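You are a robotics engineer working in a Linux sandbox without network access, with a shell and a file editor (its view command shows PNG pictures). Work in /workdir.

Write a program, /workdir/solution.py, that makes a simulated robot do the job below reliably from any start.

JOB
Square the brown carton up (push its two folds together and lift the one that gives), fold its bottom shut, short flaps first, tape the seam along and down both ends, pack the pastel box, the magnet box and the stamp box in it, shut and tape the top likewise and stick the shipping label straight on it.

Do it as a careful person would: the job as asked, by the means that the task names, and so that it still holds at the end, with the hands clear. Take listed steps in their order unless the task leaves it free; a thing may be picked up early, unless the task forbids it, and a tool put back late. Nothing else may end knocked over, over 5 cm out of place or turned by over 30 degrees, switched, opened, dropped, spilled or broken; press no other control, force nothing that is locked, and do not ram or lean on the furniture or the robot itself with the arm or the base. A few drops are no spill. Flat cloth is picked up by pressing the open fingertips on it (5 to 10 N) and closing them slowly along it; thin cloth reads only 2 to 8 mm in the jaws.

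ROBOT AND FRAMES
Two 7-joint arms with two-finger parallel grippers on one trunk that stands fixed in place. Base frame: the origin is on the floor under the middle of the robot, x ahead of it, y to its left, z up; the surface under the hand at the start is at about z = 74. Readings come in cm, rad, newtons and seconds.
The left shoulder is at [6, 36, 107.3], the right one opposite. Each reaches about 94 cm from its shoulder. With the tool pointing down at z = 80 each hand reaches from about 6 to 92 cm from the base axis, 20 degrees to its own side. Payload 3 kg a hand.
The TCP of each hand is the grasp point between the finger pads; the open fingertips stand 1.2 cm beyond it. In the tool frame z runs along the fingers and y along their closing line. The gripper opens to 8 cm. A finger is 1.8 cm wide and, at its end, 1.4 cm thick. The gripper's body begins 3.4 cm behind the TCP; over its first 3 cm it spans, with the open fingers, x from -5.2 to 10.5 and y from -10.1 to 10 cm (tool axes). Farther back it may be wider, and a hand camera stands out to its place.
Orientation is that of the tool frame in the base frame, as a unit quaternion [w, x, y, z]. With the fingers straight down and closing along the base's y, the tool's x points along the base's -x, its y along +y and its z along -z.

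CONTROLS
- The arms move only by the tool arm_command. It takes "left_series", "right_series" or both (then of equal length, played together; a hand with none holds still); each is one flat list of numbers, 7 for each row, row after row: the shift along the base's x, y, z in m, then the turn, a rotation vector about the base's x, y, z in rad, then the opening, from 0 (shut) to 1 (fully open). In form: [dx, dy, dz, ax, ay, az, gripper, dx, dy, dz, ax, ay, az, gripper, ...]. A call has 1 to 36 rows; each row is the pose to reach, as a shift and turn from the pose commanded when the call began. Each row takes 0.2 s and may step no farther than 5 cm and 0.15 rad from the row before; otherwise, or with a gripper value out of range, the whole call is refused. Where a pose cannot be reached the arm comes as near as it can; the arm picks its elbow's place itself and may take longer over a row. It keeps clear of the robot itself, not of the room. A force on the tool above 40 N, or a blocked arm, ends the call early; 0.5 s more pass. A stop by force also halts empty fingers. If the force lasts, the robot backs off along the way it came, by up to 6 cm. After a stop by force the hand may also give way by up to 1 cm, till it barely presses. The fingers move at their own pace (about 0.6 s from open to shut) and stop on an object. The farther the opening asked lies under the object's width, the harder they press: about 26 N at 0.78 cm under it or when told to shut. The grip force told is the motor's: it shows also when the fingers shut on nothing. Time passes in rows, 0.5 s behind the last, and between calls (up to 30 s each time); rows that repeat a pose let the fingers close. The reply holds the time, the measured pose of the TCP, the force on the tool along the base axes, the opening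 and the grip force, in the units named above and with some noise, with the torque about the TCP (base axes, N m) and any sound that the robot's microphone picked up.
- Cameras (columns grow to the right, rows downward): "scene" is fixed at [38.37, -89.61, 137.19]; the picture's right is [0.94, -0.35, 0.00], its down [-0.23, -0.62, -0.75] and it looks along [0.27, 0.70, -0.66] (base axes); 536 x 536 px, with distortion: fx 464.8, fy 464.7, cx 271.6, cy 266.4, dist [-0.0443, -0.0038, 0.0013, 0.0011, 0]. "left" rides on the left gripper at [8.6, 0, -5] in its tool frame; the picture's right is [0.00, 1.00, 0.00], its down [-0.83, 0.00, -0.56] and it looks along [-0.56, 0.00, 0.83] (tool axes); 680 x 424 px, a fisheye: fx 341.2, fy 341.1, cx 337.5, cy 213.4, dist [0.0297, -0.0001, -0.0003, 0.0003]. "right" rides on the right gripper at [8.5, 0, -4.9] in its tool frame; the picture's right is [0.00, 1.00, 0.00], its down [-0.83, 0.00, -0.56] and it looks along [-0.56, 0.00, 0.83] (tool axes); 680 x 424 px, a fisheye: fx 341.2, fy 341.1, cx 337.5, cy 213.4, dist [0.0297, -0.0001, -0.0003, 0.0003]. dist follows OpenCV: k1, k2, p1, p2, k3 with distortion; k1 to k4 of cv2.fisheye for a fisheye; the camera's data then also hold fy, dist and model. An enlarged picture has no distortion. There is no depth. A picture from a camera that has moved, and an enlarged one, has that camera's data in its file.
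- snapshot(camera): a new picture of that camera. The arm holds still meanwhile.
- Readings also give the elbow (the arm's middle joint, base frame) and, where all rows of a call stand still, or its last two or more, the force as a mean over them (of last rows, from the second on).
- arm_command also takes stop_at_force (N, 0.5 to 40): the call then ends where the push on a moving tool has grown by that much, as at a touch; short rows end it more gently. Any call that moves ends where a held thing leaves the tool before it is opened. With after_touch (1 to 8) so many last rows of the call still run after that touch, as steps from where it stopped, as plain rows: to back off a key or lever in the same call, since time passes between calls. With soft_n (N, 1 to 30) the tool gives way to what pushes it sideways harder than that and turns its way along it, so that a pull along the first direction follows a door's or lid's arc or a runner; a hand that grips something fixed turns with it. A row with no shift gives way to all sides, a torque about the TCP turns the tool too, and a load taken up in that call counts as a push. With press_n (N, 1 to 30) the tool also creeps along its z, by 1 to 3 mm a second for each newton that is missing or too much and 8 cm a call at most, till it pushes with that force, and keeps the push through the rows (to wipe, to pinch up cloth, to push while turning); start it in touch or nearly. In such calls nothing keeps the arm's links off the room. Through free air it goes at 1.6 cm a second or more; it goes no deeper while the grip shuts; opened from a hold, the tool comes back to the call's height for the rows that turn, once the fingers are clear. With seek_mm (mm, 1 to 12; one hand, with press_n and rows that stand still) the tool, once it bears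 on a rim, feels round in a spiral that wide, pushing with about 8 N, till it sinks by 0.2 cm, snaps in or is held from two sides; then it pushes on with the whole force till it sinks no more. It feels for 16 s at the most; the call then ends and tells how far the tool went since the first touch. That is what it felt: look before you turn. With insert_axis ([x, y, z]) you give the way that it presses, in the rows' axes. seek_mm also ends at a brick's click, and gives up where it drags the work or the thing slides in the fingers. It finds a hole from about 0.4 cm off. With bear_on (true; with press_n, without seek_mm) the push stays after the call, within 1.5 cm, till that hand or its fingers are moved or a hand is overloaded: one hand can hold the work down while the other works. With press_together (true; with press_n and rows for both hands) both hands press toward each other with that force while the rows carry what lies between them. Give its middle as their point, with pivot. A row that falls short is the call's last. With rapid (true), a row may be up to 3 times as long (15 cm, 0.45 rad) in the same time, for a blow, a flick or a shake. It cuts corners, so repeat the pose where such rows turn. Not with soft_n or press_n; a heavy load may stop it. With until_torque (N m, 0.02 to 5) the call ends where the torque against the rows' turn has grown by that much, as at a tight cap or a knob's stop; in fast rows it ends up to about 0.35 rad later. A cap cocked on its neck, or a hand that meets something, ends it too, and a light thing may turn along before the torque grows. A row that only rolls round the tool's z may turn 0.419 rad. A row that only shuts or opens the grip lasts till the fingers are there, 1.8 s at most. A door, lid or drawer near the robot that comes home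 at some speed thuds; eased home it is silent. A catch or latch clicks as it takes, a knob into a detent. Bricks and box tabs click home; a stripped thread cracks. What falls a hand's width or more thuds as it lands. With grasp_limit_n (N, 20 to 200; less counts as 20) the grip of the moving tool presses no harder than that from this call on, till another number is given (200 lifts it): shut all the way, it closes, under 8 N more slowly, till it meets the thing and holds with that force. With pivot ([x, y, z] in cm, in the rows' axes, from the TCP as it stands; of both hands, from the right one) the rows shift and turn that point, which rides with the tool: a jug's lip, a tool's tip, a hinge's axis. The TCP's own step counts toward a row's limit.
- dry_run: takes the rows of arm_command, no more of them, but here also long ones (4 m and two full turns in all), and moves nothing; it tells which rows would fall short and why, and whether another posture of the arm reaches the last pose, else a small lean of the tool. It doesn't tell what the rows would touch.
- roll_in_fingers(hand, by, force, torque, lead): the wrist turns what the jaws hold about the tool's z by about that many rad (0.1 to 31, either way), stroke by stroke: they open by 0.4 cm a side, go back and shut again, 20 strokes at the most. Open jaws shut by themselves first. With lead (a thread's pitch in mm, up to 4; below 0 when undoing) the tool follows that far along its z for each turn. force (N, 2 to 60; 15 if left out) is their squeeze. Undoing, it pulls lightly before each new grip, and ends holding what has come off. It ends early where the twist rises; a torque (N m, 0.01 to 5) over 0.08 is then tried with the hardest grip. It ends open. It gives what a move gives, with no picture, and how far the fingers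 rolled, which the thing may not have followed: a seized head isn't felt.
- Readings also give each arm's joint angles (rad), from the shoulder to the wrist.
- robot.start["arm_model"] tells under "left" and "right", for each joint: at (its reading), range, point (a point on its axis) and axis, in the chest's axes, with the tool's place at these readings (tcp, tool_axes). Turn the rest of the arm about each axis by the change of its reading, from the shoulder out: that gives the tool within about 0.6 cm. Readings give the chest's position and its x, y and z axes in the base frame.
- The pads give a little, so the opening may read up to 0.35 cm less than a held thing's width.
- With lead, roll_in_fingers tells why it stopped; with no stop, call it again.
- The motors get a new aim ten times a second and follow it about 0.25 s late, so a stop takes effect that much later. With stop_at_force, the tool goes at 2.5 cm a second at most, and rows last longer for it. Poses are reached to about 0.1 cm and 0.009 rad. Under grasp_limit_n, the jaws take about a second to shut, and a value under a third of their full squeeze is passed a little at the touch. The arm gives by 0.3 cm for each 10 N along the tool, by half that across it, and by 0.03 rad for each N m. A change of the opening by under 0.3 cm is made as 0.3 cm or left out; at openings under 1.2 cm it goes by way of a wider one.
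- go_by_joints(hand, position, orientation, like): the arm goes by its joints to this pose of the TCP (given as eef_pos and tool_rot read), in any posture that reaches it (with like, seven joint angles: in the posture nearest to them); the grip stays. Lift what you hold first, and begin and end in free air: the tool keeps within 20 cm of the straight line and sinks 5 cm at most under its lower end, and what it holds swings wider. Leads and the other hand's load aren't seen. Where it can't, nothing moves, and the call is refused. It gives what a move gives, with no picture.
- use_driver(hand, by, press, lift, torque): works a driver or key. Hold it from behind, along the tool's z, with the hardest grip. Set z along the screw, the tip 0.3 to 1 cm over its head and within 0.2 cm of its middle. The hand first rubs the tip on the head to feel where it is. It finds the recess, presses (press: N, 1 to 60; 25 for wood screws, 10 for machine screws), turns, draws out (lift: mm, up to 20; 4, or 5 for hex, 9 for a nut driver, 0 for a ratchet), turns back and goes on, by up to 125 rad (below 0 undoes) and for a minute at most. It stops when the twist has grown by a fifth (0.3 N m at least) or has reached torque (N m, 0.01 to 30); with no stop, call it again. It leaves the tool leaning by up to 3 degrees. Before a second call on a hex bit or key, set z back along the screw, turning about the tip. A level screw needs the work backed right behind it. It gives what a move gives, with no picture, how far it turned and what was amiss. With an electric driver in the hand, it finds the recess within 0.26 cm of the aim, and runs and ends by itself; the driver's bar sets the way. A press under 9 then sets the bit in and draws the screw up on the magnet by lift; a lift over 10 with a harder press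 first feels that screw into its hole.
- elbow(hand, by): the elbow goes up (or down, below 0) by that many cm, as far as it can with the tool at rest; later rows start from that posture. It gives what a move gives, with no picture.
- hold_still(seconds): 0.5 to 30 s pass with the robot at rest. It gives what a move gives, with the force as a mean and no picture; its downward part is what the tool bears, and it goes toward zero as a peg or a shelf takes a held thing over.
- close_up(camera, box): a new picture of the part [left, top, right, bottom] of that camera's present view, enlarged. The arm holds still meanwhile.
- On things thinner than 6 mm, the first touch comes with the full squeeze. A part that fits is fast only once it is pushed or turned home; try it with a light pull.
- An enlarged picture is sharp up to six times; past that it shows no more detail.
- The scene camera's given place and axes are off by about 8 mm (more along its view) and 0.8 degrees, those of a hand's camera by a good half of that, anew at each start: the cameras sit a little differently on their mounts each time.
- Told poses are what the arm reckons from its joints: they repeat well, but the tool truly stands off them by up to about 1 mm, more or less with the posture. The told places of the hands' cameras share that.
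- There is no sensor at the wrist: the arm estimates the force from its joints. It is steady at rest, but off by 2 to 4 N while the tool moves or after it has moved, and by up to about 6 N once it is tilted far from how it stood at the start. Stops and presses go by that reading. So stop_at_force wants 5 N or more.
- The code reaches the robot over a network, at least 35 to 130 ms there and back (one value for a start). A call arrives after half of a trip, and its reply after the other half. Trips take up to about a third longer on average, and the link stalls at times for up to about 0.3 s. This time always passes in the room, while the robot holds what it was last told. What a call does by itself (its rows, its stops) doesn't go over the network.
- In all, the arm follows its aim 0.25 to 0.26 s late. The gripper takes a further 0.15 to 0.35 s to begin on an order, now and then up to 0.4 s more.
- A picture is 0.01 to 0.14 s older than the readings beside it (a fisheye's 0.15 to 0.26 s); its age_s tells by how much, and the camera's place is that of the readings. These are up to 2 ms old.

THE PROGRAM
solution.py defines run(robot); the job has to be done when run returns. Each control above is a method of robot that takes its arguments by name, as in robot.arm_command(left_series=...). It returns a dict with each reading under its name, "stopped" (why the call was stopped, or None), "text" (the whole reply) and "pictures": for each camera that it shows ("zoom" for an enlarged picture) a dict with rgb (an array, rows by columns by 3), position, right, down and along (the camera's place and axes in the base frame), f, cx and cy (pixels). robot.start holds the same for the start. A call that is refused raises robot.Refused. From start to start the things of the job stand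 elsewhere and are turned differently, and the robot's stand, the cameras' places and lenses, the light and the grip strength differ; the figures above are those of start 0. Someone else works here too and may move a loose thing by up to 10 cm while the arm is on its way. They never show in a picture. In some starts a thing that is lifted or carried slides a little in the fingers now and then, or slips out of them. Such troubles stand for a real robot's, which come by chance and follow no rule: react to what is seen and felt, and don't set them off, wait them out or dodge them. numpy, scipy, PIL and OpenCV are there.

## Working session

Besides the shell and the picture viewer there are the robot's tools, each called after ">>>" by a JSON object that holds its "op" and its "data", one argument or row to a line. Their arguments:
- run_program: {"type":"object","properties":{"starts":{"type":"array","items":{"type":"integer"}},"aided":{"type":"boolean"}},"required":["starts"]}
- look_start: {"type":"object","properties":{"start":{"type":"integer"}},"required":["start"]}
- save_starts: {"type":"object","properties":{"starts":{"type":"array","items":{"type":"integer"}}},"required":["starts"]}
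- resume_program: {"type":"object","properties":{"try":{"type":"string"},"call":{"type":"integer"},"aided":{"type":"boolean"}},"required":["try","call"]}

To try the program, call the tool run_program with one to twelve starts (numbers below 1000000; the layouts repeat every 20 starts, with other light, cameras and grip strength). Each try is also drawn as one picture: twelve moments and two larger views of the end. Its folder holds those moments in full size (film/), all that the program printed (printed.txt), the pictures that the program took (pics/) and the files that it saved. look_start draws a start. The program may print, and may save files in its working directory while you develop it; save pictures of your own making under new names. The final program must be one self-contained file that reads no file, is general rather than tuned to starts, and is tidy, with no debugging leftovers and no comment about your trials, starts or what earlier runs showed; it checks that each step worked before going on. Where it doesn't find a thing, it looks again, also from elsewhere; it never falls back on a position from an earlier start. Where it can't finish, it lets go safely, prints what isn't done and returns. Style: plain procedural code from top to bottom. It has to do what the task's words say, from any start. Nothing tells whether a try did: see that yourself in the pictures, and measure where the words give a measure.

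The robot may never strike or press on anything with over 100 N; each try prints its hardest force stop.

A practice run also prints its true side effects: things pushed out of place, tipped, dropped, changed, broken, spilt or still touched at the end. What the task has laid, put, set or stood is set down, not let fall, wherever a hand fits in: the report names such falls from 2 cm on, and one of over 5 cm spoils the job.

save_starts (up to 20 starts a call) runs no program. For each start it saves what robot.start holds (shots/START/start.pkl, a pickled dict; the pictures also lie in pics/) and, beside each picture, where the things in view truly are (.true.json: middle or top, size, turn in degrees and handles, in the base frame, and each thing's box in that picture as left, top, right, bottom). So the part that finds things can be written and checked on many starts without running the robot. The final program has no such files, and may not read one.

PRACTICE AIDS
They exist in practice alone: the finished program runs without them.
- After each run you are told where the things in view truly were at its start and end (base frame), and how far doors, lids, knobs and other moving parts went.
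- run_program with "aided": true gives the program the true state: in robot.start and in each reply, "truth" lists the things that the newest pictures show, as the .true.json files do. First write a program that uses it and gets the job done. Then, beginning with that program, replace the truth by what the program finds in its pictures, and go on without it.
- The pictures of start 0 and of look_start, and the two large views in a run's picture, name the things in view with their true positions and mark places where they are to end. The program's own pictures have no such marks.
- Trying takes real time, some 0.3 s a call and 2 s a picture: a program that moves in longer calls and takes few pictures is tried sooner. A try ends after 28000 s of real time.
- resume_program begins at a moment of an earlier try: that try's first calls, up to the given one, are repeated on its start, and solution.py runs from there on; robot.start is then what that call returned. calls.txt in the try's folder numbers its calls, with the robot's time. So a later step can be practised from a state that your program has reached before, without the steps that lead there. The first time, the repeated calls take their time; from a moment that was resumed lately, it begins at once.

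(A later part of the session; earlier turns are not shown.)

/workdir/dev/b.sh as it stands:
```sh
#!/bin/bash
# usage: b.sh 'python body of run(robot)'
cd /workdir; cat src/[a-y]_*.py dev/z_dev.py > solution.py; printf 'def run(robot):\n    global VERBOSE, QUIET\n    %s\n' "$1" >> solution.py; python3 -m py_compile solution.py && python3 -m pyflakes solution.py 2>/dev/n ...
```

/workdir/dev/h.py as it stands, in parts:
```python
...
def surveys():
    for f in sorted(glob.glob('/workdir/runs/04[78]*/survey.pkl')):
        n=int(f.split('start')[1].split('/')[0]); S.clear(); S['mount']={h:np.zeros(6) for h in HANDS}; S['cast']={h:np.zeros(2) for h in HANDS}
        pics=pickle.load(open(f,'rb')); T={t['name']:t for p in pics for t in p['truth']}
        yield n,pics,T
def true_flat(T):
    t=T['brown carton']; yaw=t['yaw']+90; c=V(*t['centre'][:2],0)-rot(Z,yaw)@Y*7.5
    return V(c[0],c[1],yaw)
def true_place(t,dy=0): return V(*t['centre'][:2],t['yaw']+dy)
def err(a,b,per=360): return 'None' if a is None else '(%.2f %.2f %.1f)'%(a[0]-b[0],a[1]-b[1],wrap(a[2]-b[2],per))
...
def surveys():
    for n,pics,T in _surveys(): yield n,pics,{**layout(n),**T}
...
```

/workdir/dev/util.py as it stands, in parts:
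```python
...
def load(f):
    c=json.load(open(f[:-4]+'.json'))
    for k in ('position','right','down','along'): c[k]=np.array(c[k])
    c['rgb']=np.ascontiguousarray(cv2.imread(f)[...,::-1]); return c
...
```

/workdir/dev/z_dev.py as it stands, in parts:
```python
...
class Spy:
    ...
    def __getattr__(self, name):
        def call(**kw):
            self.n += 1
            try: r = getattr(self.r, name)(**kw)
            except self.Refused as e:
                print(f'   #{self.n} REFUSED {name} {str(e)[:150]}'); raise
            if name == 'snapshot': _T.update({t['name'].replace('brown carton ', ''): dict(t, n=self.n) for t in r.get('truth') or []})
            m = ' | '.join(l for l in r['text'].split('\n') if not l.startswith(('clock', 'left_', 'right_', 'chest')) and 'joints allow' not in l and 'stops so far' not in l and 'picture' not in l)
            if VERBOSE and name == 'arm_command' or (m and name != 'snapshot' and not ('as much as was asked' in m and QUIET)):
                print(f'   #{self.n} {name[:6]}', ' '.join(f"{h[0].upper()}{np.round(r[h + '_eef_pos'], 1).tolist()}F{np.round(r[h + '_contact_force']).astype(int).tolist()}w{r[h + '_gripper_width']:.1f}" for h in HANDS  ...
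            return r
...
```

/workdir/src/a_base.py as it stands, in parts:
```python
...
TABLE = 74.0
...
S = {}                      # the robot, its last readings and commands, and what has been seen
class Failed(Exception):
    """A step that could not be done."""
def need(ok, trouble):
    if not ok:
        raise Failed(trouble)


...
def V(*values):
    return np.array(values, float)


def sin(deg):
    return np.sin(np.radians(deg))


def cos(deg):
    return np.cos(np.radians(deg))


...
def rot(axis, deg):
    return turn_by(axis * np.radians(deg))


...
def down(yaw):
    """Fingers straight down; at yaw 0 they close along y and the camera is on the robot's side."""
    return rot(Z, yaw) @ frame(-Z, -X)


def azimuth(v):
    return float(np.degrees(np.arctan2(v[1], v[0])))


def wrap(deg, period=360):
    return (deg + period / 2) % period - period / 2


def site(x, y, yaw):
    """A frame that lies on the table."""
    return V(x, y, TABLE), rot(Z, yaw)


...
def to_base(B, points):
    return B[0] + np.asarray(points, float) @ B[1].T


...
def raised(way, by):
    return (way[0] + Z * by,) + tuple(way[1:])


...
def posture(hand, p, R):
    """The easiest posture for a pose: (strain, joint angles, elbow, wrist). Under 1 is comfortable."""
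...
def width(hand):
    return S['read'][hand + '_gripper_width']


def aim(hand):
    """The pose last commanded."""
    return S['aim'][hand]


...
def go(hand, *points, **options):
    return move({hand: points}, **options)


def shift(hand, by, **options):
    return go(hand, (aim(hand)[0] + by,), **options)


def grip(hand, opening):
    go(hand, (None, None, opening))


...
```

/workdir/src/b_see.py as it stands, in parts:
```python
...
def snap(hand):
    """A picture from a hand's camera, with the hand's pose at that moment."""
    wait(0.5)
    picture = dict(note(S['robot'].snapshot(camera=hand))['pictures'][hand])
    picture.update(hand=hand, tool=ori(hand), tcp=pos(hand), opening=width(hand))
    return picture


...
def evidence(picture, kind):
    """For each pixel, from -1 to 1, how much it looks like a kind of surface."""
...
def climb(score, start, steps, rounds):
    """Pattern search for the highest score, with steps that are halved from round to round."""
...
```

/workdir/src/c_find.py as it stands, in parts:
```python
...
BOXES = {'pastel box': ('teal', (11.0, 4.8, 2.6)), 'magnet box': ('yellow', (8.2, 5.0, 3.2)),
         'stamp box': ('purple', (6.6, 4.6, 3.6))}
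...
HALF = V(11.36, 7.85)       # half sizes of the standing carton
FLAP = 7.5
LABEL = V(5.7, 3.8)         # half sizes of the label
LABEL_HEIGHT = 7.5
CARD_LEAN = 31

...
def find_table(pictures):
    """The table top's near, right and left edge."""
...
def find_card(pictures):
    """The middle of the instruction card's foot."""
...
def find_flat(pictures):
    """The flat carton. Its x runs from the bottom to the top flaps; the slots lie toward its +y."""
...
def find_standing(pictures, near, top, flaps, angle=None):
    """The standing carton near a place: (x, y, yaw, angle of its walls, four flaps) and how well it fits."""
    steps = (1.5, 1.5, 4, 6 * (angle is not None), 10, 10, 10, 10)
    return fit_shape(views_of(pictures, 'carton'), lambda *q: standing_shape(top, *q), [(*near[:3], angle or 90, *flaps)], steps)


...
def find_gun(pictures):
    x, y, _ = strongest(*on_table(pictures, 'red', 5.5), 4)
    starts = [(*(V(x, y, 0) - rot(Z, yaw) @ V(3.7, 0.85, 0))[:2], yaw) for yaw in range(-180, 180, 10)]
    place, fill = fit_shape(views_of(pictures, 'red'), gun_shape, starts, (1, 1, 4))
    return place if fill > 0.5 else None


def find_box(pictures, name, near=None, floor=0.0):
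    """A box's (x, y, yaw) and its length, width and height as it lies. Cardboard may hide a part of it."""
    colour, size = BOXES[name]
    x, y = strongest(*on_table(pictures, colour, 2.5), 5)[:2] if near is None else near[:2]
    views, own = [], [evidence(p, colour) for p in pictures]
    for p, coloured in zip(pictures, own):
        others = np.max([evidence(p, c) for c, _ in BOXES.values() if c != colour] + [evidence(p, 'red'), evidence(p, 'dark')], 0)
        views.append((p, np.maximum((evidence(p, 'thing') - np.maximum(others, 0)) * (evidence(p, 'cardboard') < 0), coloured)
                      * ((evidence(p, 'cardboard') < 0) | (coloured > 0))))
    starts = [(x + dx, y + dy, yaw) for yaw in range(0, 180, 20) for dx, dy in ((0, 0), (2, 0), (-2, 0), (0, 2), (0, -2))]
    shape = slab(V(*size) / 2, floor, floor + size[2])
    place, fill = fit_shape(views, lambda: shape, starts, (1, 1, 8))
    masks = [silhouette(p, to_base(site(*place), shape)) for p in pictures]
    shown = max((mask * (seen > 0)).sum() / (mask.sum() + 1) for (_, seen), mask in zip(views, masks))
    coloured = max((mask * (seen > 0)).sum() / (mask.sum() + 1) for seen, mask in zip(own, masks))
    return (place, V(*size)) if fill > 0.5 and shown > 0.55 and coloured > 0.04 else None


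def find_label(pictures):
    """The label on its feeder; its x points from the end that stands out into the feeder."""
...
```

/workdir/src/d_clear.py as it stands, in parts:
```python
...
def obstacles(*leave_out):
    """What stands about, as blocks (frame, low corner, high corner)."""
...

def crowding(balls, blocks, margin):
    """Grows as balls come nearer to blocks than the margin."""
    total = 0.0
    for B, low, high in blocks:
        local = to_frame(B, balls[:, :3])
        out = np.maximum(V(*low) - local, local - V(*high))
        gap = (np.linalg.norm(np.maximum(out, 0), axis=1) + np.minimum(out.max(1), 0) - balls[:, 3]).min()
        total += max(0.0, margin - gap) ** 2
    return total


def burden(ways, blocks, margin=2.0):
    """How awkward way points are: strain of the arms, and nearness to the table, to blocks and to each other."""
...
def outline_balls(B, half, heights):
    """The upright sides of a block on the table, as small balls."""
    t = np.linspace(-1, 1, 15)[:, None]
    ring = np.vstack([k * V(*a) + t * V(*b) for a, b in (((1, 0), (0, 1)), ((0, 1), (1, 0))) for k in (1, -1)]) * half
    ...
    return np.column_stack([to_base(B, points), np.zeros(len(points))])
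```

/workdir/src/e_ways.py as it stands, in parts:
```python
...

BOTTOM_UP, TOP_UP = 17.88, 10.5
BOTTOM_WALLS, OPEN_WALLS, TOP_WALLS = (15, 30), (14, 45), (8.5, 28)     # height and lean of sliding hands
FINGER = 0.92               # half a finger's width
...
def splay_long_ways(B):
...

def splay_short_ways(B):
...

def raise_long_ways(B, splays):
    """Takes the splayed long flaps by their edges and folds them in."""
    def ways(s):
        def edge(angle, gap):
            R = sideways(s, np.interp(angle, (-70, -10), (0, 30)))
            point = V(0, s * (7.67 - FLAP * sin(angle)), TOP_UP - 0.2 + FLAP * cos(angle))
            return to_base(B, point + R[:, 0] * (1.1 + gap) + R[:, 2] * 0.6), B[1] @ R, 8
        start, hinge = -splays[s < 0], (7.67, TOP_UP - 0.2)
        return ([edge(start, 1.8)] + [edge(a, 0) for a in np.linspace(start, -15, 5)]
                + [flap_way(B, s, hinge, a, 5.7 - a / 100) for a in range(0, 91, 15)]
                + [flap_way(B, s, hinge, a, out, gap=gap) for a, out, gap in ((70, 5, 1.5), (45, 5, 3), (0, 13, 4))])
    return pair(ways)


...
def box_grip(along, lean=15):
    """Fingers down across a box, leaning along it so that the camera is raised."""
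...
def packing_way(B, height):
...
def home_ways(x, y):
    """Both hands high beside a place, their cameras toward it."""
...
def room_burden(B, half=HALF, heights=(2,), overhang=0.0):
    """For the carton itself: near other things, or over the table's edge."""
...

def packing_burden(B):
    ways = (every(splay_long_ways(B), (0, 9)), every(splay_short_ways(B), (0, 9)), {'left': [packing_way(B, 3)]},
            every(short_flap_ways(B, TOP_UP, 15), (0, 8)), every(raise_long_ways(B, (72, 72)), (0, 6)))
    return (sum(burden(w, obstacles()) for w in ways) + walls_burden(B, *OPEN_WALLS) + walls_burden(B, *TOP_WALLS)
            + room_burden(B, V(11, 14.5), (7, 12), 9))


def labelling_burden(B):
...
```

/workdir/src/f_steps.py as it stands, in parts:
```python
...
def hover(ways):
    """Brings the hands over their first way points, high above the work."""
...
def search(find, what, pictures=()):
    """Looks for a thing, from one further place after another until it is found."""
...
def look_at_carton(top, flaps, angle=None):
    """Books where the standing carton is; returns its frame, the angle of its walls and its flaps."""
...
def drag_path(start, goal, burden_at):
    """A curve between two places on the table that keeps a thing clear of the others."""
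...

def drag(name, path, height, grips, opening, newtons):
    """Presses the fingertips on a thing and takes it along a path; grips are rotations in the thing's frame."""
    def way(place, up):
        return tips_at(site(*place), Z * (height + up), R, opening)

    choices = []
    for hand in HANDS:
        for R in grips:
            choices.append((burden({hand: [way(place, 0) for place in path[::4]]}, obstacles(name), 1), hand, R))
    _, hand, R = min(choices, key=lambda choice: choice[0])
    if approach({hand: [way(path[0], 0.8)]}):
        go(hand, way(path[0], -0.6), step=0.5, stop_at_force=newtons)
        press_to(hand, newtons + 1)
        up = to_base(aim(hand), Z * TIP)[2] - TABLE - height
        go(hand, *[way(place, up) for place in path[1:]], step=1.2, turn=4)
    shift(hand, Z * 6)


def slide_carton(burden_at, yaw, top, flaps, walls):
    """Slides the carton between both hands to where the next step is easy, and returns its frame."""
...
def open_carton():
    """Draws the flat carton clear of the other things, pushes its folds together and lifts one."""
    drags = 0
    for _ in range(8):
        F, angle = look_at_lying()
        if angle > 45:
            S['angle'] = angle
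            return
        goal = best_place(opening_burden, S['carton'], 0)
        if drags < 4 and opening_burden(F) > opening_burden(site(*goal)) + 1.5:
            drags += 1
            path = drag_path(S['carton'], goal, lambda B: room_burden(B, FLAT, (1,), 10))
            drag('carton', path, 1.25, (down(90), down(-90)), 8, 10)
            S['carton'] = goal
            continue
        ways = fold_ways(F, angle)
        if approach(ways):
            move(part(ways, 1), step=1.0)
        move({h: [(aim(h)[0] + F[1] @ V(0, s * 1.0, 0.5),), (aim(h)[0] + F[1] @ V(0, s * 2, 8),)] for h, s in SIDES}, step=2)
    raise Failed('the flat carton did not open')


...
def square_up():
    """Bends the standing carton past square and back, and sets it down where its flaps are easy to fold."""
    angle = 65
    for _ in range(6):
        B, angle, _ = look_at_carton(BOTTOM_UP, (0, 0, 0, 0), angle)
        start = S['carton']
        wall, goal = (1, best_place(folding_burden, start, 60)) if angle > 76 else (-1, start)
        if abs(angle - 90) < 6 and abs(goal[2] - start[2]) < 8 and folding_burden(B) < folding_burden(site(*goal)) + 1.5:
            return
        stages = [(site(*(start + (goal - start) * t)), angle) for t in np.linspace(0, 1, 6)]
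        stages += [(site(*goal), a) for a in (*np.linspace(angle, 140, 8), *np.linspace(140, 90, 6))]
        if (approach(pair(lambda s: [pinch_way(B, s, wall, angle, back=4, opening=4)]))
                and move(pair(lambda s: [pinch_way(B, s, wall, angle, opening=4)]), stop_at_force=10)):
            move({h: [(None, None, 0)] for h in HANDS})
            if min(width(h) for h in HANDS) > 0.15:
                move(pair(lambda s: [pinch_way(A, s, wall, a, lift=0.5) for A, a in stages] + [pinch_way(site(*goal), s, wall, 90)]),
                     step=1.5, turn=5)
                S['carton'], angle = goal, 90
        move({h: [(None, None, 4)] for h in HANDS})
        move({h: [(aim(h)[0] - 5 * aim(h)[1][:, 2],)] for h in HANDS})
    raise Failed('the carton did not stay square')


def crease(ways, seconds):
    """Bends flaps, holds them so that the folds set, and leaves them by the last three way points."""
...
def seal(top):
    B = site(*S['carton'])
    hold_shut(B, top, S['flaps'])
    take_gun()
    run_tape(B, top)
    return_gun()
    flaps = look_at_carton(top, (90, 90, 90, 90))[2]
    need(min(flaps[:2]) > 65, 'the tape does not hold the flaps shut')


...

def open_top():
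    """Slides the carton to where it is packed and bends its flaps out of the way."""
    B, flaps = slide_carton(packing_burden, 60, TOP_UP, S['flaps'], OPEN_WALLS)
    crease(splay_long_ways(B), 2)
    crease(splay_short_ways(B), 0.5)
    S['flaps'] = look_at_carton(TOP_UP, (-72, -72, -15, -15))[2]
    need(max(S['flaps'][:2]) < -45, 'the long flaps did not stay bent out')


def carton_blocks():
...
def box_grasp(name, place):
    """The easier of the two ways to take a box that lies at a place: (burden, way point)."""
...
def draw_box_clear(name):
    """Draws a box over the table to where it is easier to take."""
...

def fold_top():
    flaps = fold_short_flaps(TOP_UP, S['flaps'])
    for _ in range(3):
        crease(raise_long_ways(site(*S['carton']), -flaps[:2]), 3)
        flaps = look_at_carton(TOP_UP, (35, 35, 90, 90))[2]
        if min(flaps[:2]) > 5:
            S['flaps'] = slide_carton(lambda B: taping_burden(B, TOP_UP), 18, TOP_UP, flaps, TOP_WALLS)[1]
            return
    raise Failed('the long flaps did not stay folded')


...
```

```bash
cd /workdir; python3 - <<'E'
p='src/c_find.py'; s=open(p).read()
s=s.replace("""        views.append((p, np.maximum((evidence(p, 'thing') - np.maximum(others, 0)) * (evidence(p, 'cardboard') < 0), coloured)
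                      * ((evidence(p, 'cardboard') < 0) | (coloured > 0))))
""","""        seen = np.maximum(evidence(p, 'thing') - np.maximum(others, 0), coloured)
        views.append((p, seen * ((seen > 0) | (evidence(p, 'cardboard') < 0))))
""")
open(p,'w').write(s)

p='src/d_clear.py'; s=open(p).read()
s=s.replace('''def crowding(''','''def carton_blocks(B, flaps=SPLAYED):
    """The carton with its top open, as blocks."""
    blocks = [(B, (*-HALF, 0), (*HALF, TOP_UP))]
    for yaw, out, half, flap in zip((90, -90, 0, 180), HALF[[1, 1, 0, 0]], HALF[[0, 0, 1, 1]], flaps):
        hinge = to_base(B, rot(Z, yaw) @ V(out, 0, TOP_UP - 0.4))
        blocks.append(((hinge, B[1] @ rot(Z, yaw) @ rot(Y, -flap)), (-0.3, -half, 0), (0.3, half, FLAP)))
    return blocks


def crowding(''')
open(p,'w').write(s)
p='src/c_find.py'; s=open(p).read()
s=s.replace("FLAP = 7.5\n","FLAP = 7.5\nBOTTOM_UP, TOP_UP = 17.88, 10.5     # the carton's height with the uppermost flaps shut\nUPRIGHT, SPLAYED, SHUT = V(0, 0, 0, 0), V(-70, -70, -17, -17), V(90, 90, 90, 90)\n")
open(p,'w').write(s)
p='src/e_ways.py'; s=open(p).read()
s=s.replace("BOTTOM_UP, TOP_UP = 17.88, 10.5\n","")
s=s.replace('''def packing_burden(B):
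''','''def box_grasp(name, place, carton):
    """The easier of the two ways to take a box that lies at a place beside the carton: (burden, way point)."""
    size = S['boxes'][name][1]
    blocks = obstacles(name) + carton
    lifting = crowding(outline_balls(site(*place), size[:2] / 2, (2, 10, 12, 14, 17)), carton, 1.5)
    ways = [(V(*place[:2], TABLE + size[2] + 0.15), box_grip(rot(Z, place[2] + k) @ X), min(8, size[1] + 2.0)) for k in (0, 180)]
    return min(((lifting + burden({'left': [way, raised(way, 6)]}, blocks, 1), way) for way in ways), key=lambda choice: choice[0])


def packing_burden(B):
''')
s=s.replace("""            + room_burden(B, V(11, 14.5), (7, 12), 9))
""","""            + room_burden(B, V(11, 14.5), (7, 12), 9)
            + sum(crowding(V((*place[:2], TABLE + 10, 3)), carton_blocks(B), 9) for place, _ in S['boxes'].values()) / 25)
""")
open(p,'w').write(s)

p='src/f_steps.py'; s=open(p).read()
s=s.replace("def drag(name, path, height, grips, opening, newtons):","def drag(path, blocks, height, grips, opening, newtons):")
s=s.replace("obstacles(name), 1), hand, R))","blocks, 1.2), hand, R))")
s=s.replace("drag('carton', path, 1.25,","drag(path, obstacles(), 1.25,")
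s=s.replace("(0, 0, 0, 0)","UPRIGHT").replace("(90, 90, 90, 90)","SHUT")
old=s[s.index("def open_top():"):s.index("def fold_top():")]
new='''def draw_box_clear(name, flaps):
    """Draws a box over the table if it is awkward to take where it lies; tells whether it did."""
    B, (start, size) = site(*S['carton']), S['boxes'][name]
    blocks, carton = obstacles(name) + carton_blocks(B, flaps), carton_blocks(B)

    def room(A):
        balls = outline_balls(A, size[:2] / 2, (1,))
        return (3 * crowding(balls, blocks, 1.2) + 3 * max(0.0, S['table'][0] + 1.5 - balls[:, 0].min()) ** 2
                + 3 * max(0.0, balls[:, 1].max() + 1.5 - S['table'][2]) ** 2)

    def ease(q):
        return -(box_grasp(name, q, carton)[0] + sum(room(site(*(start + (q - start) * t))) for t in (0.33, 0.67, 1))
                 + 0.01 * np.hypot(*(q - start)[:2]) ** 2 + 0.001 * (q[2] - start[2]) ** 2)

    here = box_grasp(name, start, carton)[0]
    if here < 2:
        return False
    tries = [start + V(r * cos(a), r * sin(a), 0) for r in (4, 9) for a in range(0, 360, 45)]
    goal = climb(ease, max(tries, key=ease), V(2, 2, 15), 2)[0]
    if box_grasp(name, goal, carton)[0] > here - 1:
        return False
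    grips = [down(yaw) @ rot(Y, lean) for yaw in range(0, 360, 45) for lean in (-20, 0, 20)]
    drag(drag_path(start, goal, room), blocks, size[2], grips, 1.6, 7)
    S['boxes'][name] = goal, size
    return True


def look_for_box(name, pictures=()):
    S['boxes'][name] = search(lambda seen: find_box(seen, name), 'the ' + name, pictures)


def open_top():
    """Slides the carton to where it is packed, makes room about it and bends its flaps out of the way."""
    B, flaps = slide_carton(packing_burden, 60, TOP_UP, S['flaps'], OPEN_WALLS)
    for name in 2 * list(BOXES):
        if box_grasp(name, S['boxes'][name][0], carton_blocks(B))[0] > 2:
            look_for_box(name)
            draw_box_clear(name, flaps)
    for _ in range(3):
        B, _, flaps = look_at_carton(TOP_UP, flaps)
        if max(flaps[:2]) < -45:
            S['flaps'] = flaps
            return
        crease(splay_long_ways(B), 2)
        crease(splay_short_ways(B), 0.5)
        flaps = SPLAYED
    raise Failed('the long flaps did not stay bent out')


def take_box(name):
    """Looks at a box from close by and lifts it; tells whether it is in the fingers."""
    place, size = S['boxes'][name]
    carton = carton_blocks(site(*S['carton']), S['flaps'])
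    way = box_grasp(name, place, carton)[1]
    hover({'left': [way[:2] + (8,)], 'right': home_ways(*(S['carton'][:2] - V(0, 5)))['right']})
    go('left', raised(way, 19)[:2])
    found = find_box([snap('left')], name, place)
    if found is None or np.hypot(*(found[0] - place)[:2]) > 2:
        return False
    S['boxes'][name] = found
    way = box_grasp(name, found[0], carton)[1]
    go('left', raised(way, 4))
    if go('left', way, stop_at_force=8):
        grip('left', 0)
        if abs(width('left') - size[1] + 0.1) < 0.5 and shift('left', Z * 3, step=1):
            return True
    grip('left', way[2])
    return False


def put_box(name, floor):
    """Sets the held box down in the middle of the carton; tells whether it stayed in the fingers till then."""
    size = S['boxes'][name][1]
    place = find_standing([snap('right')], S['carton'], TOP_UP, S['flaps'])[0][:3]
    if np.hypot(*(place - S['carton'])[:2]) > 0.8 or abs(place[2] - S['carton'][2]) > 3:
        S['carton'] = place
    way = packing_way(site(*S['carton']), max(floor, 0.85) + size[2] + 0.15)[:2]
    if not go('left', (V(*aim('left')[0][:2], TABLE + 24),), (V(*way[0][:2], TABLE + 24), way[1]), step=3, turn=7):
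        return False
    go('left', raised(way, 2.5), step=2)
    go('left', way, step=1, stop_at_force=8)
    held = width('left') > size[1] - 0.6
    grip('left', size[1] + 1.2)
    go('left', (V(*aim('left')[0][:2], TABLE + 25),), step=2.5)
    return held


def pack():
    floor = 0.35
    for name in BOXES:
        for _ in range(8):
            if not draw_box_clear(name, S['flaps']) and take_box(name):
                put_box(name, floor)
                S['flaps'] = look_at_carton(TOP_UP, S['flaps'])[2]
                if find_box(S['pictures'], name, S['carton'], floor):
                    break
            look_for_box(name)
        else:
            raise Failed('the %s could not be packed' % name)
        floor += S['boxes'].pop(name)[1][2]


'''
s=s.replace(old,new); open(p,'w').write(s)
E
cat > dev/v6.py <<'E'
exec(open('/workdir/dev/h.py').read())
CAL=pickle.load(open('/workdir/dev/cal.pkl','rb')); ims=[]
_fs=fit_shape
def fit_shape(*a,**k):
    r=_fs(*a,**k); FILL.append(round(float(r[1]),2)); return r
for n,pics,T in surveys():
    S['mount'],S['cast']=CAL[n]; t=time.time(); FILL=[]
    S['table']=find_table(pics); card=find_card(pics); g=find_gun(pics)
    s=f"{n} flat {err(find_flat(pics),true_flat(T))} gun {err(g,true_place(T['red tape gun'])) if 'red tape gun' in T else np.round(g,1)} "
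    for b in BOXES:
        r=find_box(pics,b); s+=f"{b[:3]} {err(r and r[0],true_place(T[b]),180)} "
    p=find_label(pics); s+=f"lab {err(p,true_place(T['shipping label'],90))}"
    print(s,FILL,f'{time.time()-t:.0f}s')
E
python3 dev/v6.py; dev/b.sh 'dev_run(robot,STEPS,"053_start0",7,11)'
```

```text
0 flat (-0.25 0.00 0.2) gun [ 62.7 -65.7   9.5] pas (-0.10 0.00 -0.5) mag (-0.01 0.03 -0.2) sta (-0.09 -0.04 -1.2) lab (0.06 -0.12 -1.5) [0.8, 0.85, 0.99, 0.93, 0.79, 1.0, 0.97] 8s
22 flat (-0.08 -0.11 -0.5) gun (-0.02 -0.06 0.0) pas (0.04 -0.06 0.0) mag (0.00 0.06 -0.5) sta (0.14 0.01 0.8) lab (0.05 0.06 0.4) [0.79, 0.92, 0.99, 0.94, 0.85, 1.0, 0.97] 9s
28 flat (0.17 -0.13 0.4) gun (0.10 -0.10 0.1) pas (0.19 -0.07 0.0) mag (0.36 -0.14 1.0) sta (0.15 -0.16 -0.2) lab (0.20 -0.01 -0.5) [0.81, 0.91, 0.98, 0.92, 0.75, 1.0, 0.96] 7s
31 flat (-0.15 0.07 -0.5) gun (-0.21 0.12 -0.1) pas (-0.11 0.09 0.0) mag (-0.01 0.05 0.5) sta (0.01 0.01 0.2) lab (-0.02 0.08 0.4) [0.81, 0.93, 0.98, 0.93, 0.81, 1.0, 0.94] 9s
33 flat (-0.13 -0.19 -0.8) gun (-0.15 0.00 0.0) pas (0.12 -0.07 0.2) mag (0.06 -0.08 -0.5) sta (0.11 -0.09 0.5) lab (0.14 -0.14 0.2) [0.77, 0.89, 0.97, 0.92, 0.82, 1.0, 0.99] 9s
34 flat (-0.14 -0.03 0.0) gun (0.01 0.04 -0.1) pas (-0.01 -0.10 0.8) mag (-0.06 0.14 -0.5) sta (0.15 -0.01 0.2) lab (0.11 0.07 1.0) [0.82, 0.88, 0.99, 0.93, 0.86, 1.0, 0.97] 8s
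36 flat (0.17 -0.10 0.2) gun (0.20 -0.00 0.5) pas (-0.06 -0.03 0.2) mag (-0.09 0.15 0.0) sta (-0.08 0.00 0.0) lab (0.01 0.12 0.4) [0.81, 0.9, 0.99, 0.93, 0.85, 1.0, 0.93] 10s
39 flat (-0.10 0.01 -0.4) gun (-0.09 0.16 -0.5) pas (0.06 -0.11 0.0) mag (-0.05 -0.11 -0.2) sta (-0.06 -0.09 -0.5) lab (0.04 -0.15 -0.1) [0.79, 0.84, 0.99, 0.93, 0.79, 1.0, 0.99] 13s
```

>>> {"op": "resume_program", "data": {
  "try": "053_start0",
  "call": 267,
  "aided": true
}}

```text
start 0: the program ran to its end; ended at 795 s after 235 calls; force stops 0; side effects: none; picture: runs/055_start0/film.png
truly, at the start (base frame, cm): brown carton middle [61.0, -26.5, 74.2], turned -90.0 degrees; pastel box middle [48.6, -7.0, 75.3], turned 79.0 degrees; brown carton inside top [56.6, -26.5, 81.8], turned -90.0 degrees; magnet box middle [56.2, 10.5, 75.6], turned -86.0 degrees; stamp box middle [58.4, -8.4, 75.8], turned 36.0 degrees; shipping label middle [72.0, 2.5, 81.5], turned -90.0 degrees; label feeder middle [74.6, 2.5, 77.7], turned -90.0 degrees; brown carton back bottom flap middle [52.1, -41.5, 75.1], turned to 0.0 degrees (shut 90.0, open 0.0); brown carton back wall middle [61.0, -41.5, 75.1], turned to 178.0 degrees (shut 90.0, open 0.0); brown carton right bottom flap middle [52.5, -45.0, 74.4], turned to -0.0 degrees (shut 90.0, open 0.0); brown carton right wall middle [61.0, -45.0, 74.4], turned to 2.0 degrees (shut 90.0, open 0.0); brown carton back top flap middle [69.9, -41.5, 75.1], turned to 0.0 degrees (shut 90.0, open 0.0); brown carton right top flap middle [69.5, -45.0, 74.4], turned to -0.0 degrees (shut 90.0, open 0.0); brown carton front bottom flap middle [52.1, -26.5, 74.2], turned to 0.0 degrees (shut 90.0, open 0.0); brown carton left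 bottom flap middle [52.5, -23.0, 74.8], turned to 0.0 degrees (shut 90.0, open 0.0); brown carton left wall middle [61.0, -23.0, 74.8], turned to 2.0 degrees (shut 90.0, open 0.0)
truly, at the end (base frame, cm): brown carton middle [48.6, -28.7, 79.2], turned 75.0 degrees; magnet box middle [56.2, -30.6, 78.6], turned 165.0 degrees; stamp box middle [56.2, -30.7, 82.0], turned -15.0 degrees; shipping label middle [72.0, 2.6, 81.5], turned -90.0 degrees; brown carton left top flap middle [54.0, -37.6, 83.5], turned to 96.0 degrees (shut 90.0, open 0.0); brown carton right top flap middle [58.0, -23.4, 83.7], turned to 93.7 degrees (shut 90.0, open 0.0); brown carton front top flap middle [45.1, -27.8, 85.7], turned to -69.0 degrees (shut 90.0, open 0.0); brown carton left wall middle [53.1, -41.3, 79.2], turned to 88.5 degrees (shut 90.0, open 0.0); brown carton right wall middle [59.0, -19.7, 79.2], turned to 88.5 degrees (shut 90.0, open 0.0); brown carton back top flap middle [66.9, -33.3, 85.7], turned to -68.8 degrees (shut 90.0, open 0.0); brown carton back wall middle [63.5, -32.4, 79.2], turned to 91.5 degrees (shut 90.0, open 0.0); red tape gun middle [63.0, -65.6, 76.9], turned 10.0 degrees; brown carton left bottom flap middle [54.0, -37.6, 74.6], turned to 91.0 degrees (shut 90.0, open 0.0); brown carton right bottom flap middle [58.0, -23.4, 74.8], turned to 93.2 degrees (shut 90.0, open 0.0); brown carton front bottom flap middle [52.2, -29.7, 74.2], turned to 90.2 degrees (shut 90.0, open 0.0); label feeder middle [74.6, 2.6, 77.7], turned -90.0 degrees
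truly, parts that move: brown carton back bottom flap turns from 90 (shut) to 0 (open) degrees: 0 at the start, 0 to 90.2 on the way, 90 at the end; brown carton back wall turns from 90 (shut) to 0 (open) degrees: 178 at the start, 91.5 to 178 on the way, 91.5 at the end; brown carton right bottom flap turns from 90 (shut) to 0 (open) degrees: -0 at the start, -0 to 93.4 on the way, 93.2 at the end; brown carton right wall turns from 90 (shut) to 0 (open) degrees: 2 at the start, 2 to 88.5 on the way, 88.5 at the end; brown carton back top flap turns from 90 (shut) to 0 (open) degrees: 0 at the start, -123.4 to 3.9 on the way, -68.8 at the end; brown carton right top flap turns from 90 (shut) to 0 (open) degrees: -0 at the start, -36.1 to 157.7 on the way, 93.7 at the end; brown carton front bottom flap turns from 90 (shut) to 0 (open) degrees: 0 at the start, 0 to 90.3 on the way, 90.2 at the end; brown carton left bottom flap turns from 90 (shut) to 0 (open) degrees: 0 at the start, 0 to 91.4 on the way, 91 at the end
); short by 0.5 cm and 0.052 rad)
   #379 arm_co L[55.6,-21.5,98.7]F[-1,2,-2]w4.5 left hand out of reach, approached as far as the arm can: row 1 (row 1: joint 7 at its end (1 is at the shoulder); short by 3.4 cm and 0.0 rad)
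   #381 arm_co L[50.5,-10.3,109.0]F[-2,2,0]w8.0 heard: thud
  #386 find_standing: [55.8,-30.6,75.6][90.0,-67.0,-64.0,-28.0,-14.0] fill 0.82 err [-0.1,-0.0,0.6] b:?,?,91,93 t:-69,-69,-16,-15 th88,
  #386 find_box: stamp box NOT FOUND
  #394 find_box: stamp  [50.5,-14.8,88.8] err [0.0,-0.2,-0.2] z75.8 tilt0
  #411 find_box: stamp  [50.4,-6.0,88.2] err [-0.1,-0.1,-0.8] z75.8 tilt0
  #418 find_box: stamp  [50.4,-5.8,89.0] err [-0.1,0.1,0.0] z75.8 tilt0
  #424 find_standing: [55.8,-30.6,75.1][90.0,-67.0,-65.0,-35.0,-14.0] fill 0.89 err [-0.3,0.0,0.3] b:90,90,?,93 t:-69,-69,-16,-15 th88,
   #425 arm_co L[52.1,-13.5,98.0]F[0,3,-1]w4.5 left hand out of reach, approached as far as the arm can: row 10 (row 10: joint 7 at its end (1 is at the shoulder); short by 1.5 cm and 0.07 rad)
   #426 arm_co L[52.1,-13.5,101.6]F[-2,2,-1]w4.5 left hand out of reach, approached as far as the arm can: row 1 (row 1: joint 7 at its end (1 is at the shoulder); short by 0.4 cm and 0.0 rad)
   #428 arm_co L[52.8,-9.7,109.0]F[0,1,0]w8.0 heard: thud
  #433 find_standing: [55.8,-30.6,75.1][90.0,-66.0,-63.0,-21.0,-13.0] fill 0.83 err [-0.3,0.0,0.3] b:?,?,91,93 t:-69,-69,-16,-15 th88,
  #433 find_box: stamp box NOT FOUND
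  #441 find_box: stamp  [52.9,-12.2,88.8] err [-0.1,-0.1,-0.2] z75.8 tilt0
  #458 find_box: stamp  [53.8,-6.2,90.0] err [-0.1,-0.1,2.0] z75.8 tilt0
  #465 find_box: stamp  [53.9,-6.2,89.0] err [0.0,-0.1,1.0] z75.8 tilt0
  #471 find_standing: [55.8,-30.5,75.1][90.0,-69.0,-67.0,-30.0,-30.0] fill 0.91 err [-0.3,0.2,0.3] b:90,?,91,93 t:-69,-69,-16,-15 th88,
  #484 find_standing: [55.8,-30.6,75.1][90.0,-66.0,-63.0,-19.0,-15.0] fill 0.78 err [-0.3,0.1,0.3] b:?,?,91,93 t:-69,-69,-16,-15 th88,
  #484 find_box: stamp  [56.1,-30.8,160.2] err [-0.1,-0.0,-4.8] z82.0 tilt0
== 9 fold_top at call 484 t=760
  #502 find_standing: [55.8,-30.5,75.1][90.0,-66.0,-64.0,90.0,90.0] fill 0.85 err [-0.2,0.0,0.3] b:?,?,91,93 t:-69,-69,96,94 th88,
FAILED at call 502   File "solution.py", line 751, in sideways
    return rot(X, -s * lean) @ down(-s * 90)
           ~~~^^^^^^^^^^^^^^
  File "solution.py", line 51, in rot
    return turn_by(axis * np.radians(deg))
                   ~~~~~^~~~~~~~~~~~~~~~~
ValueError: operands could not be broadcast together with shapes (3,) (0,2)
```

```bash
cd /workdir; head -22 runs/055_start0/printed.txt | cut -c1-200; python3 - <<'E'
p='src/f_steps.py'; s=open(p).read()
old=s[s.index("def put_box("):s.index("def pack():")]
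new='''def carry(way):
    """Takes a box over the carton's flaps to above a way point, turning as the wrist allows."""
    start, (end, R) = (V(*p[:2], TABLE + 24) for p in (aim('left')[0], way[0])), aim('left')[1]
'''
new='''def carry(p, R):
    """Takes the left hand's box over the flaps to above a pose, turning the way round that the wrist allows."""
    start, end, held = V(*aim('left')[0][:2], TABLE + 24), V(*p[:2], TABLE + 24), aim('left')[1]
    roll = np.degrees(S['read']['left_joint angles'][6] - posture('left', p, R)[1][6])
    turn = roll + wrap(azimuth(R[:, 1]) - azimuth(held[:, 1]) - roll)
    return go('left', *[(start + (end - start) * t, rot(Z, turn * t) @ held) for t in np.linspace(0, 1, 7)], (end, R), step=3, turn=7)


def set_box_down(p, R):
    """Lowers the left hand's box till it rests, and lets go of it."""
    go('left', (p + Z * 2.5, R), step=2)
    go('left', (p, R), step=1, stop_at_force=8)
    grip('left', max(width('left'), 4.5) + 1.2)
    go('left', (V(*aim('left')[0][:2], TABLE + 25),), step=2.5)


def put_box(name, floor):
    """Sets the held box down in the middle of the carton, or where it was if the way there is barred."""
    size, source = S['boxes'][name][1], raised(aim('left'), -3.2)
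    place = find_standing([snap('right')], S['carton'], TOP_UP, S['flaps'])[0][:3]
    if np.hypot(*(place - S['carton'])[:2]) > 0.8 or abs(place[2] - S['carton'][2]) > 3:
        S['carton'] = place
    for pose in (packing_way(site(*S['carton']), max(floor, 0.85) + size[2] + 0.15)[:2], source):
        if width('left') > 3 and carry(*pose):
            set_box_down(*pose)
            return
    need(width('left') < 3, 'the %s could not be carried' % name)
    grip('left', 8)


'''
s=s.replace(old,new); open(p,'w').write(s)
p='src/e_ways.py'; s=open(p).read()
s=s.replace("def raise_long_ways(B, splays):","def raise_long_ways(B, flaps):").replace("-splays[s < 0]","flaps[0 if s > 0 else 1]").replace("raise_long_ways(B, (72, 72))","raise_long_ways(B, SPLAYED)")
open(p,'w').write(s)
p='src/f_steps.py'; s=open(p).read()
s=s.replace("raise_long_ways(site(*S['carton']), -flaps[:2])","raise_long_ways(site(*S['carton']), flaps)")
open(p,'w').write(s)
E
grep -n "== 8" runs/055_start0/printed.txt; dev/b.sh 'dev_run(robot,STEPS,"055_start0",8,11)'
```

```text
== 7 open_top at call 267 t=433
  #267 best_slide: [54.0,-32.0,66.0] 3s
  #284 find_standing: [53.6,-31.3,65.9][90.0,0.0,-0.0,-1.0,-1.0] fill 0.99 err [-0.1,0.0,0.1] b:?,?,91,93 t:1,1,0,-0 th88,
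  #290 find_standing: [53.6,-31.3,65.9][90.0,-0.0,-0.0,-1.0,1.0] fill 0.98 err [-0.1,0.0,0.1] b:?,?,91,93 t:1,1,0,-0 th88,
   #301 REFUSED go_by_joints it found no way there; nothing moved
  #317 find_standing: [53.5,-31.3,64.9][90.0,-67.0,-64.0,-18.0,-18.0] fill 0.99 err [-0.2,0.1,0.4] b:?,?,91,93 t:-69,-69,-16,-16 th88,
== 8 pack at call 317 t=516
  #322 find_box: pastel [48.6,-7.0,78.5] err [-0.0,0.0,-0.5] z75.3 tilt0
  #328 find_standing: [53.5,-31.2,64.6][90.0,-68.0,-66.0,-18.0,-22.0] fill 1.00 err [-0.2,0.1,0.2] b:90,90,91,93 t:-69,-69,-16,-16 th88,
  #341 find_standing: [53.5,-31.3,64.9][90.0,-67.0,-65.0,-18.0,-17.0] fill 0.84 err [-0.2,0.1,0.4] b:?,?,91,93 t:-69,-69,-16,-16 th88,
  #341 find_box: pastel [53.8,-31.5,155.2] err [-0.0,-0.1,0.2] z75.7 tilt0
  #346 find_box: magnet [56.2,10.4,94.0] err [-0.0,-0.1,0.0] z75.6 tilt0
  #352 find_standing: [53.5,-31.3,64.9][90.0,-66.0,-65.0,-33.0,-22.0] fill 0.92 err [-0.2,0.1,0.4] b:?,?,91,93 t:-69,-69,-16,-16 th88,
  #365 find_standing: [53.5,-31.3,64.9][90.0,-67.0,-65.0,-18.0,-18.0] fill 0.81 err [-0.2,0.1,0.4] b:?,?,91,93 t:-69,-69,-16,-16 th88,
  #365 find_box: magnet [54.1,-31.5,154.0] err [0.2,-0.1,-1.0] z78.6 tilt0
  #371 find_box: stamp  [58.4,-8.4,36.8] err [-0.0,0.0,0.8] z75.8 tilt0
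  #377 find_standing: [53.5,-31.3,64.9][90.0,-65.0,-65.0,-16.0,-20.0] fill 0.86 err [-0.2,0.1,0.4] b:90,90,?,93 t:-69,-69,-16,-16 th88
   #378 arm_co L[55.7,-21.5,98.0]F[-1,3,0]w4.5 left hand out of reach, approached as far as the arm can: row 16 (row 16: joint 7 at its end (1 is at the shoulder); short by 0.5 cm and 0.052 rad)
   #379 arm_co L[55.6,-21.5,98.7]F[-1,2,-2]w4.5 left hand out of reach, approached as far as the arm can: row 1 (row 1: joint 7 at its end (1 is at the shoulder); short by 3.4 cm and 0.0 rad)
   #381 arm_co L[50.5,-10.3,109.0]F[-2,2,0]w8.0 heard: thud
  #386 find_standing: [55.8,-30.6,75.6][90.0,-67.0,-64.0,-28.0,-14.0] fill 0.82 err [-0.1,-0.0,0.6] b:?,?,91,93 t:-69,-69,-16,-15 th88,
  #386 find_box: stamp box NOT FOUND
7:== 8 pack at call 317 t=516
```

>>> {"op": "resume_program", "data": {
  "try": "055_start0",
  "call": 317,
  "aided": true
}}

```text
start 0: the program ran to its end; ended at 519 s after 1 calls; force stops 0; side effects: none; picture: runs/056_start0/film.png
truly, at the start (base frame, cm): brown carton middle [61.0, -26.5, 74.2], turned -90.0 degrees; pastel box middle [48.6, -7.0, 75.3], turned 79.0 degrees; brown carton inside top [56.6, -26.5, 81.8], turned -90.0 degrees; magnet box middle [56.2, 10.5, 75.6], turned -86.0 degrees; stamp box middle [58.4, -8.4, 75.8], turned 36.0 degrees; shipping label middle [72.0, 2.5, 81.5], turned -90.0 degrees; label feeder middle [74.6, 2.5, 77.7], turned -90.0 degrees; brown carton back bottom flap middle [52.1, -41.5, 75.1], turned to 0.0 degrees (shut 90.0, open 0.0); brown carton back wall middle [61.0, -41.5, 75.1], turned to 178.0 degrees (shut 90.0, open 0.0); brown carton right bottom flap middle [52.5, -45.0, 74.4], turned to -0.0 degrees (shut 90.0, open 0.0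); brown carton right wall middle [61.0, -45.0, 74.4], turned to 2.0 degrees (shut 90.0, open 0.0); brown carton back top flap middle [69.9, -41.5, 75.1], turned to 0.0 degrees (shut 90.0, open 0.0); brown carton right top flap middle [69.5, -45.0, 74.4], turned to -0.0 degrees (shut 90.0, open 0.0); brown carton front bottom flap middle [52.1, -26.5, 74.2], turned to 0.0 degrees (shut 90.0, open 0.0); brown carton left bottom flap middle [52.5, -23.0, 74.8], turned to 0.0 degrees (shut 90.0, open 0.0); brown carton left wall middle [61.0, -23.0, 74.8], turned to 2.0 degrees (shut 90.0, open 0.0)
truly, at the end (base frame, cm): brown carton middle [46.5, -28.2, 79.2], turned 64.0 degrees; pastel box middle [48.6, -7.0, 75.3], turned 79.0 degrees; brown carton inside top [53.5, -31.5, 74.8], turned 64.0 degrees; magnet box middle [56.2, 10.5, 75.6], turned -86.0 degrees; stamp box middle [58.4, -8.4, 75.8], turned 36.0 degrees; shipping label middle [72.0, 2.6, 81.5], turned -90.0 degrees; brown carton left top flap middle [48.3, -42.4, 87.6], turned to -15.9 degrees (shut 90.0, open 0.0); brown carton right top flap middle [58.8, -20.2, 87.6], turned to -15.9 degrees (shut 90.0, open 0.0); brown carton back top flap middle [63.8, -36.0, 85.7], turned to -69.1 degrees (shut 90.0, open 0.0); brown carton left wall middle [48.7, -41.4, 79.2], turned to 88.5 degrees (shut 90.0, open 0.0); brown carton front top flap middle [43.3, -26.6, 85.7], turned to -69.1 degrees (shut 90.0, open 0.0); brown carton back wall middle [60.6, -34.4, 79.2], turned to 91.5 degrees (shut 90.0, open 0.0); brown carton right wall middle [58.4, -21.2, 79.2], turned to 88.5 degrees (shut 90.0, open 0.0); red tape gun middle [63.0, -65.6, 76.9], turned 10.0 degrees; brown carton back bottom flap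 middle [57.1, -32.8, 74.2], turned to 90.1 degrees (shut 90.0, open 0.0); brown carton front bottom flap middle [50.0, -29.8, 74.2], turned to 90.3 degrees (shut 90.0, open 0.0)
truly, parts that move: brown carton back bottom flap turns from 90 (shut) to 0 (open) degrees: 0 at the start, 0 to 90.1 on the way, 90.1 at the end; brown carton back wall turns from 90 (shut) to 0 (open) degrees: 178 at the start, 91.5 to 178 on the way, 91.5 at the end; brown carton right bottom flap turns from 90 (shut) to 0 (open) degrees: -0 at the start, -0 to -0 on the way, -0 at the end; brown carton right wall turns from 90 (shut) to 0 (open) degrees: 2 at the start, 2 to 88.5 on the way, 88.5 at the end; brown carton back top flap turns from 90 (shut) to 0 (open) degrees: 0 at the start, -123.4 to 3.9 on the way, -69.1 at the end; brown carton right top flap turns from 90 (shut) to 0 (open) degrees: -0 at the start, -35.8 to -0 on the way, -15.9 at the end; brown carton front bottom flap turns from 90 (shut) to 0 (open) degrees: 0 at the start, 0 to 90.3 on the way, 90.3 at the end; brown carton left bottom flap turns from 90 (shut) to 0 (open) degrees: 0 at the start, 0 to 91.4 on the way, 91.1 at the end
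== 8 pack at call 317 t=517
FAILED at call 318     ~~~^^^^^^^^^^^^^^^^^^^^^^^^^^^^^^^^^
  File "solution.py", line 262, in fly
    need(go(hand, way), 'the %s hand did not get to %s' % (hand, np.round(p)))
    ~~~~^^^^^^^^^^^^^^^^^^^^^^^^^^^^^^^^^^^^^^^^^^^^^^^^^^^^^^^^^^^^^^^^^^^^^^
  File "solution.py", line 25, in need
    raise Failed(trouble)
<run_path>.Failed: the left hand did not get to [ 48.  -7. 109.]
```

```bash
cd /workdir; tail -4 runs/056_start0/calls.txt; sed -n '316,322p' runs/055_start0/calls.txt; cat runs/056_start0/printed.txt | head -20; ls runs/056_start0
```

```text
315 515.2 s hold_still
316 515.3 s snapshot
317 517.0 s arm_command
318 518.5 s arm_command
316 515.7 s snapshot
317 517.5 s arm_command
318 518.5 s arm_command
319 520.0 s arm_command
320 521.1 s hold_still
321 521.1 s snapshot
322 522.8 s arm_command
== 8 pack at call 317 t=517
FAILED at call 318     ~~~^^^^^^^^^^^^^^^^^^^^^^^^^^^^^^^^^
  File "solution.py", line 262, in fly
    need(go(hand, way), 'the %s hand did not get to %s' % (hand, np.round(p)))
    ~~~~^^^^^^^^^^^^^^^^^^^^^^^^^^^^^^^^^^^^^^^^^^^^^^^^^^^^^^^^^^^^^^^^^^^^^^
  File "solution.py", line 25, in need
    raise Failed(trouble)
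<run_path>.Failed: the left hand did not get to [ 48.  -7. 109.]

calls.txt
film
film.png
log.pkl
printed.txt
solution.py
state8.pkl
```

```bash
cd /workdir; python3 - <<'E'
p='dev/z_dev.py'; s=open(p).read()
s=s.replace("""REFUSED {name} {str(e)[:150]}'); raise""","""REFUSED {name} {str(e)[:150]}'); self.n -= 1; raise""")
open(p,'w').write(s)
import pickle
f='runs/055_start0/state8.pkl'; d=pickle.load(open(f,'rb')); d['n']=316; pickle.dump(d,open(f,'wb'))
E
dev/b.sh 'dev_run(robot,STEPS,"055_start0",8,11)'
```

```text
(no output)
```

>>> {"op": "resume_program", "data": {
  "try": "055_start0",
  "call": 316,
  "aided": true
}}

```text
start 0: the program ran to its end; ended at 539 s after 14 calls; force stops 0; side effects: parcel pastels is still touched; picture: runs/057_start0/film.png
truly, at the start (base frame, cm): brown carton middle [61.0, -26.5, 74.2], turned -90.0 degrees; pastel box middle [48.6, -7.0, 75.3], turned 79.0 degrees; brown carton inside top [56.6, -26.5, 81.8], turned -90.0 degrees; magnet box middle [56.2, 10.5, 75.6], turned -86.0 degrees; stamp box middle [58.4, -8.4, 75.8], turned 36.0 degrees; shipping label middle [72.0, 2.5, 81.5], turned -90.0 degrees; label feeder middle [74.6, 2.5, 77.7], turned -90.0 degrees; brown carton back bottom flap middle [52.1, -41.5, 75.1], turned to 0.0 degrees (shut 90.0, open 0.0); brown carton back wall middle [61.0, -41.5, 75.1], turned to 178.0 degrees (shut 90.0, open 0.0); brown carton right bottom flap middle [52.5, -45.0, 74.4], turned to -0.0 degrees (shut 90.0, open 0.0); brown carton right wall middle [61.0, -45.0, 74.4], turned to 2.0 degrees (shut 90.0, open 0.0); brown carton back top flap middle [69.9, -41.5, 75.1], turned to 0.0 degrees (shut 90.0, open 0.0); brown carton right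 top flap middle [69.5, -45.0, 74.4], turned to -0.0 degrees (shut 90.0, open 0.0); brown carton front bottom flap middle [52.1, -26.5, 74.2], turned to 0.0 degrees (shut 90.0, open 0.0); brown carton left bottom flap middle [52.5, -23.0, 74.8], turned to 0.0 degrees (shut 90.0, open 0.0); brown carton left wall middle [61.0, -23.0, 74.8], turned to 2.0 degrees (shut 90.0, open 0.0)
truly, at the end (base frame, cm): brown carton middle [46.5, -28.2, 79.2], turned 64.0 degrees; pastel box middle [52.6, -26.0, 96.5], turned -84.0 degrees; brown carton inside top [53.5, -31.5, 74.8], turned 64.0 degrees; magnet box middle [56.2, 10.5, 75.6], turned -86.0 degrees; stamp box middle [58.4, -8.4, 75.8], turned 36.0 degrees; shipping label middle [72.0, 2.6, 81.5], turned -90.0 degrees; brown carton right top flap middle [58.8, -20.2, 87.6], turned to -15.9 degrees (shut 90.0, open 0.0); brown carton front top flap middle [43.3, -26.6, 85.7], turned to -69.1 degrees (shut 90.0, open 0.0); brown carton back top flap middle [63.8, -36.0, 85.7], turned to -69.1 degrees (shut 90.0, open 0.0); brown carton left top flap middle [48.3, -42.4, 87.6], turned to -15.9 degrees (shut 90.0, open 0.0); brown carton right wall middle [58.4, -21.2, 79.2], turned to 88.5 degrees (shut 90.0, open 0.0); brown carton back wall middle [60.6, -34.4, 79.2], turned to 91.5 degrees (shut 90.0, open 0.0); brown carton right bottom flap middle [56.8, -24.7, 74.8], turned to 93.3 degrees (shut 90.0, open 0.0); brown carton front bottom flap middle [50.0, -29.8, 74.2], turned to 90.3 degrees (shut 90.0, open 0.0); brown carton left wall middle [48.7, -41.4, 79.2], turned to 88.5 degrees (shut 90.0, open 0.0); brown carton back bottom flap middle [57.1, -32.8, 74.2], turned to 90.1 degrees (shut 90.0, open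 0.0)
truly, parts that move: brown carton back bottom flap turns from 90 (shut) to 0 (open) degrees: 0 at the start, 0 to 90.1 on the way, 90.1 at the end; brown carton back wall turns from 90 (shut) to 0 (open) degrees: 178 at the start, 91.5 to 178 on the way, 91.5 at the end; brown carton right bottom flap turns from 90 (shut) to 0 (open) degrees: -0 at the start, -0 to 93.3 on the way, 93.3 at the end; brown carton right wall turns from 90 (shut) to 0 (open) degrees: 2 at the start, 2 to 88.5 on the way, 88.5 at the end; brown carton back top flap turns from 90 (shut) to 0 (open) degrees: 0 at the start, -123.4 to 3.9 on the way, -69.1 at the end; brown carton right top flap turns from 90 (shut) to 0 (open) degrees: -0 at the start, -35.8 to -0 on the way, -15.9 at the end; brown carton front bottom flap turns from 90 (shut) to 0 (open) degrees: 0 at the start, 0 to 90.3 on the way, 90.3 at the end; brown carton left bottom flap turns from 90 (shut) to 0 (open) degrees: 0 at the start, 0 to 91.4 on the way, 91.1 at the end
== 8 pack at call 316 t=515
  #321 find_box: pastel [48.5,-7.0,79.0] err [-0.1,0.0,0.0] z75.3 tilt0
  #327 find_standing: [53.4,-31.3,64.9][90.0,-66.0,-65.0,-15.0,-28.0] fill 0.99 err [-0.1,0.0,0.4] b:90,90,91,93 t:-69,-69,-16,-16 th88,
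   #329 arm_co L[52.5,-25.9,98.1]F[-2,2,-2]w4.8 left hand out of reach, approached as far as the arm can: row 4 (row 4: joint 7 at its end (1 is at the shoulder); short by 0.3 cm and 0.052 rad)
   #330 arm_co L[52.6,-25.9,98.0]F[-2,2,-2]w4.8 left hand out of reach, approached as far as the arm can: row 2 (row 2: joint 7 at its end (1 is at the shoulder); short by 0.8 cm and 0.122 rad)
FAILED at call 330     ~~~~~~~^^^^^^^^^^^^^
  File "solution.py", line 1433, in put_box
    need(width('left') < 3, 'the %s could not be carried' % name)
    ~~~~^^^^^^^^^^^^^^^^^^^^^^^^^^^^^^^^^^^^^^^^^^^^^^^^^^^^^^^^^
  File "solution.py", line 25, in need
    raise Failed(trouble)
<run_path>.Failed: the pastel box could not be carried
```

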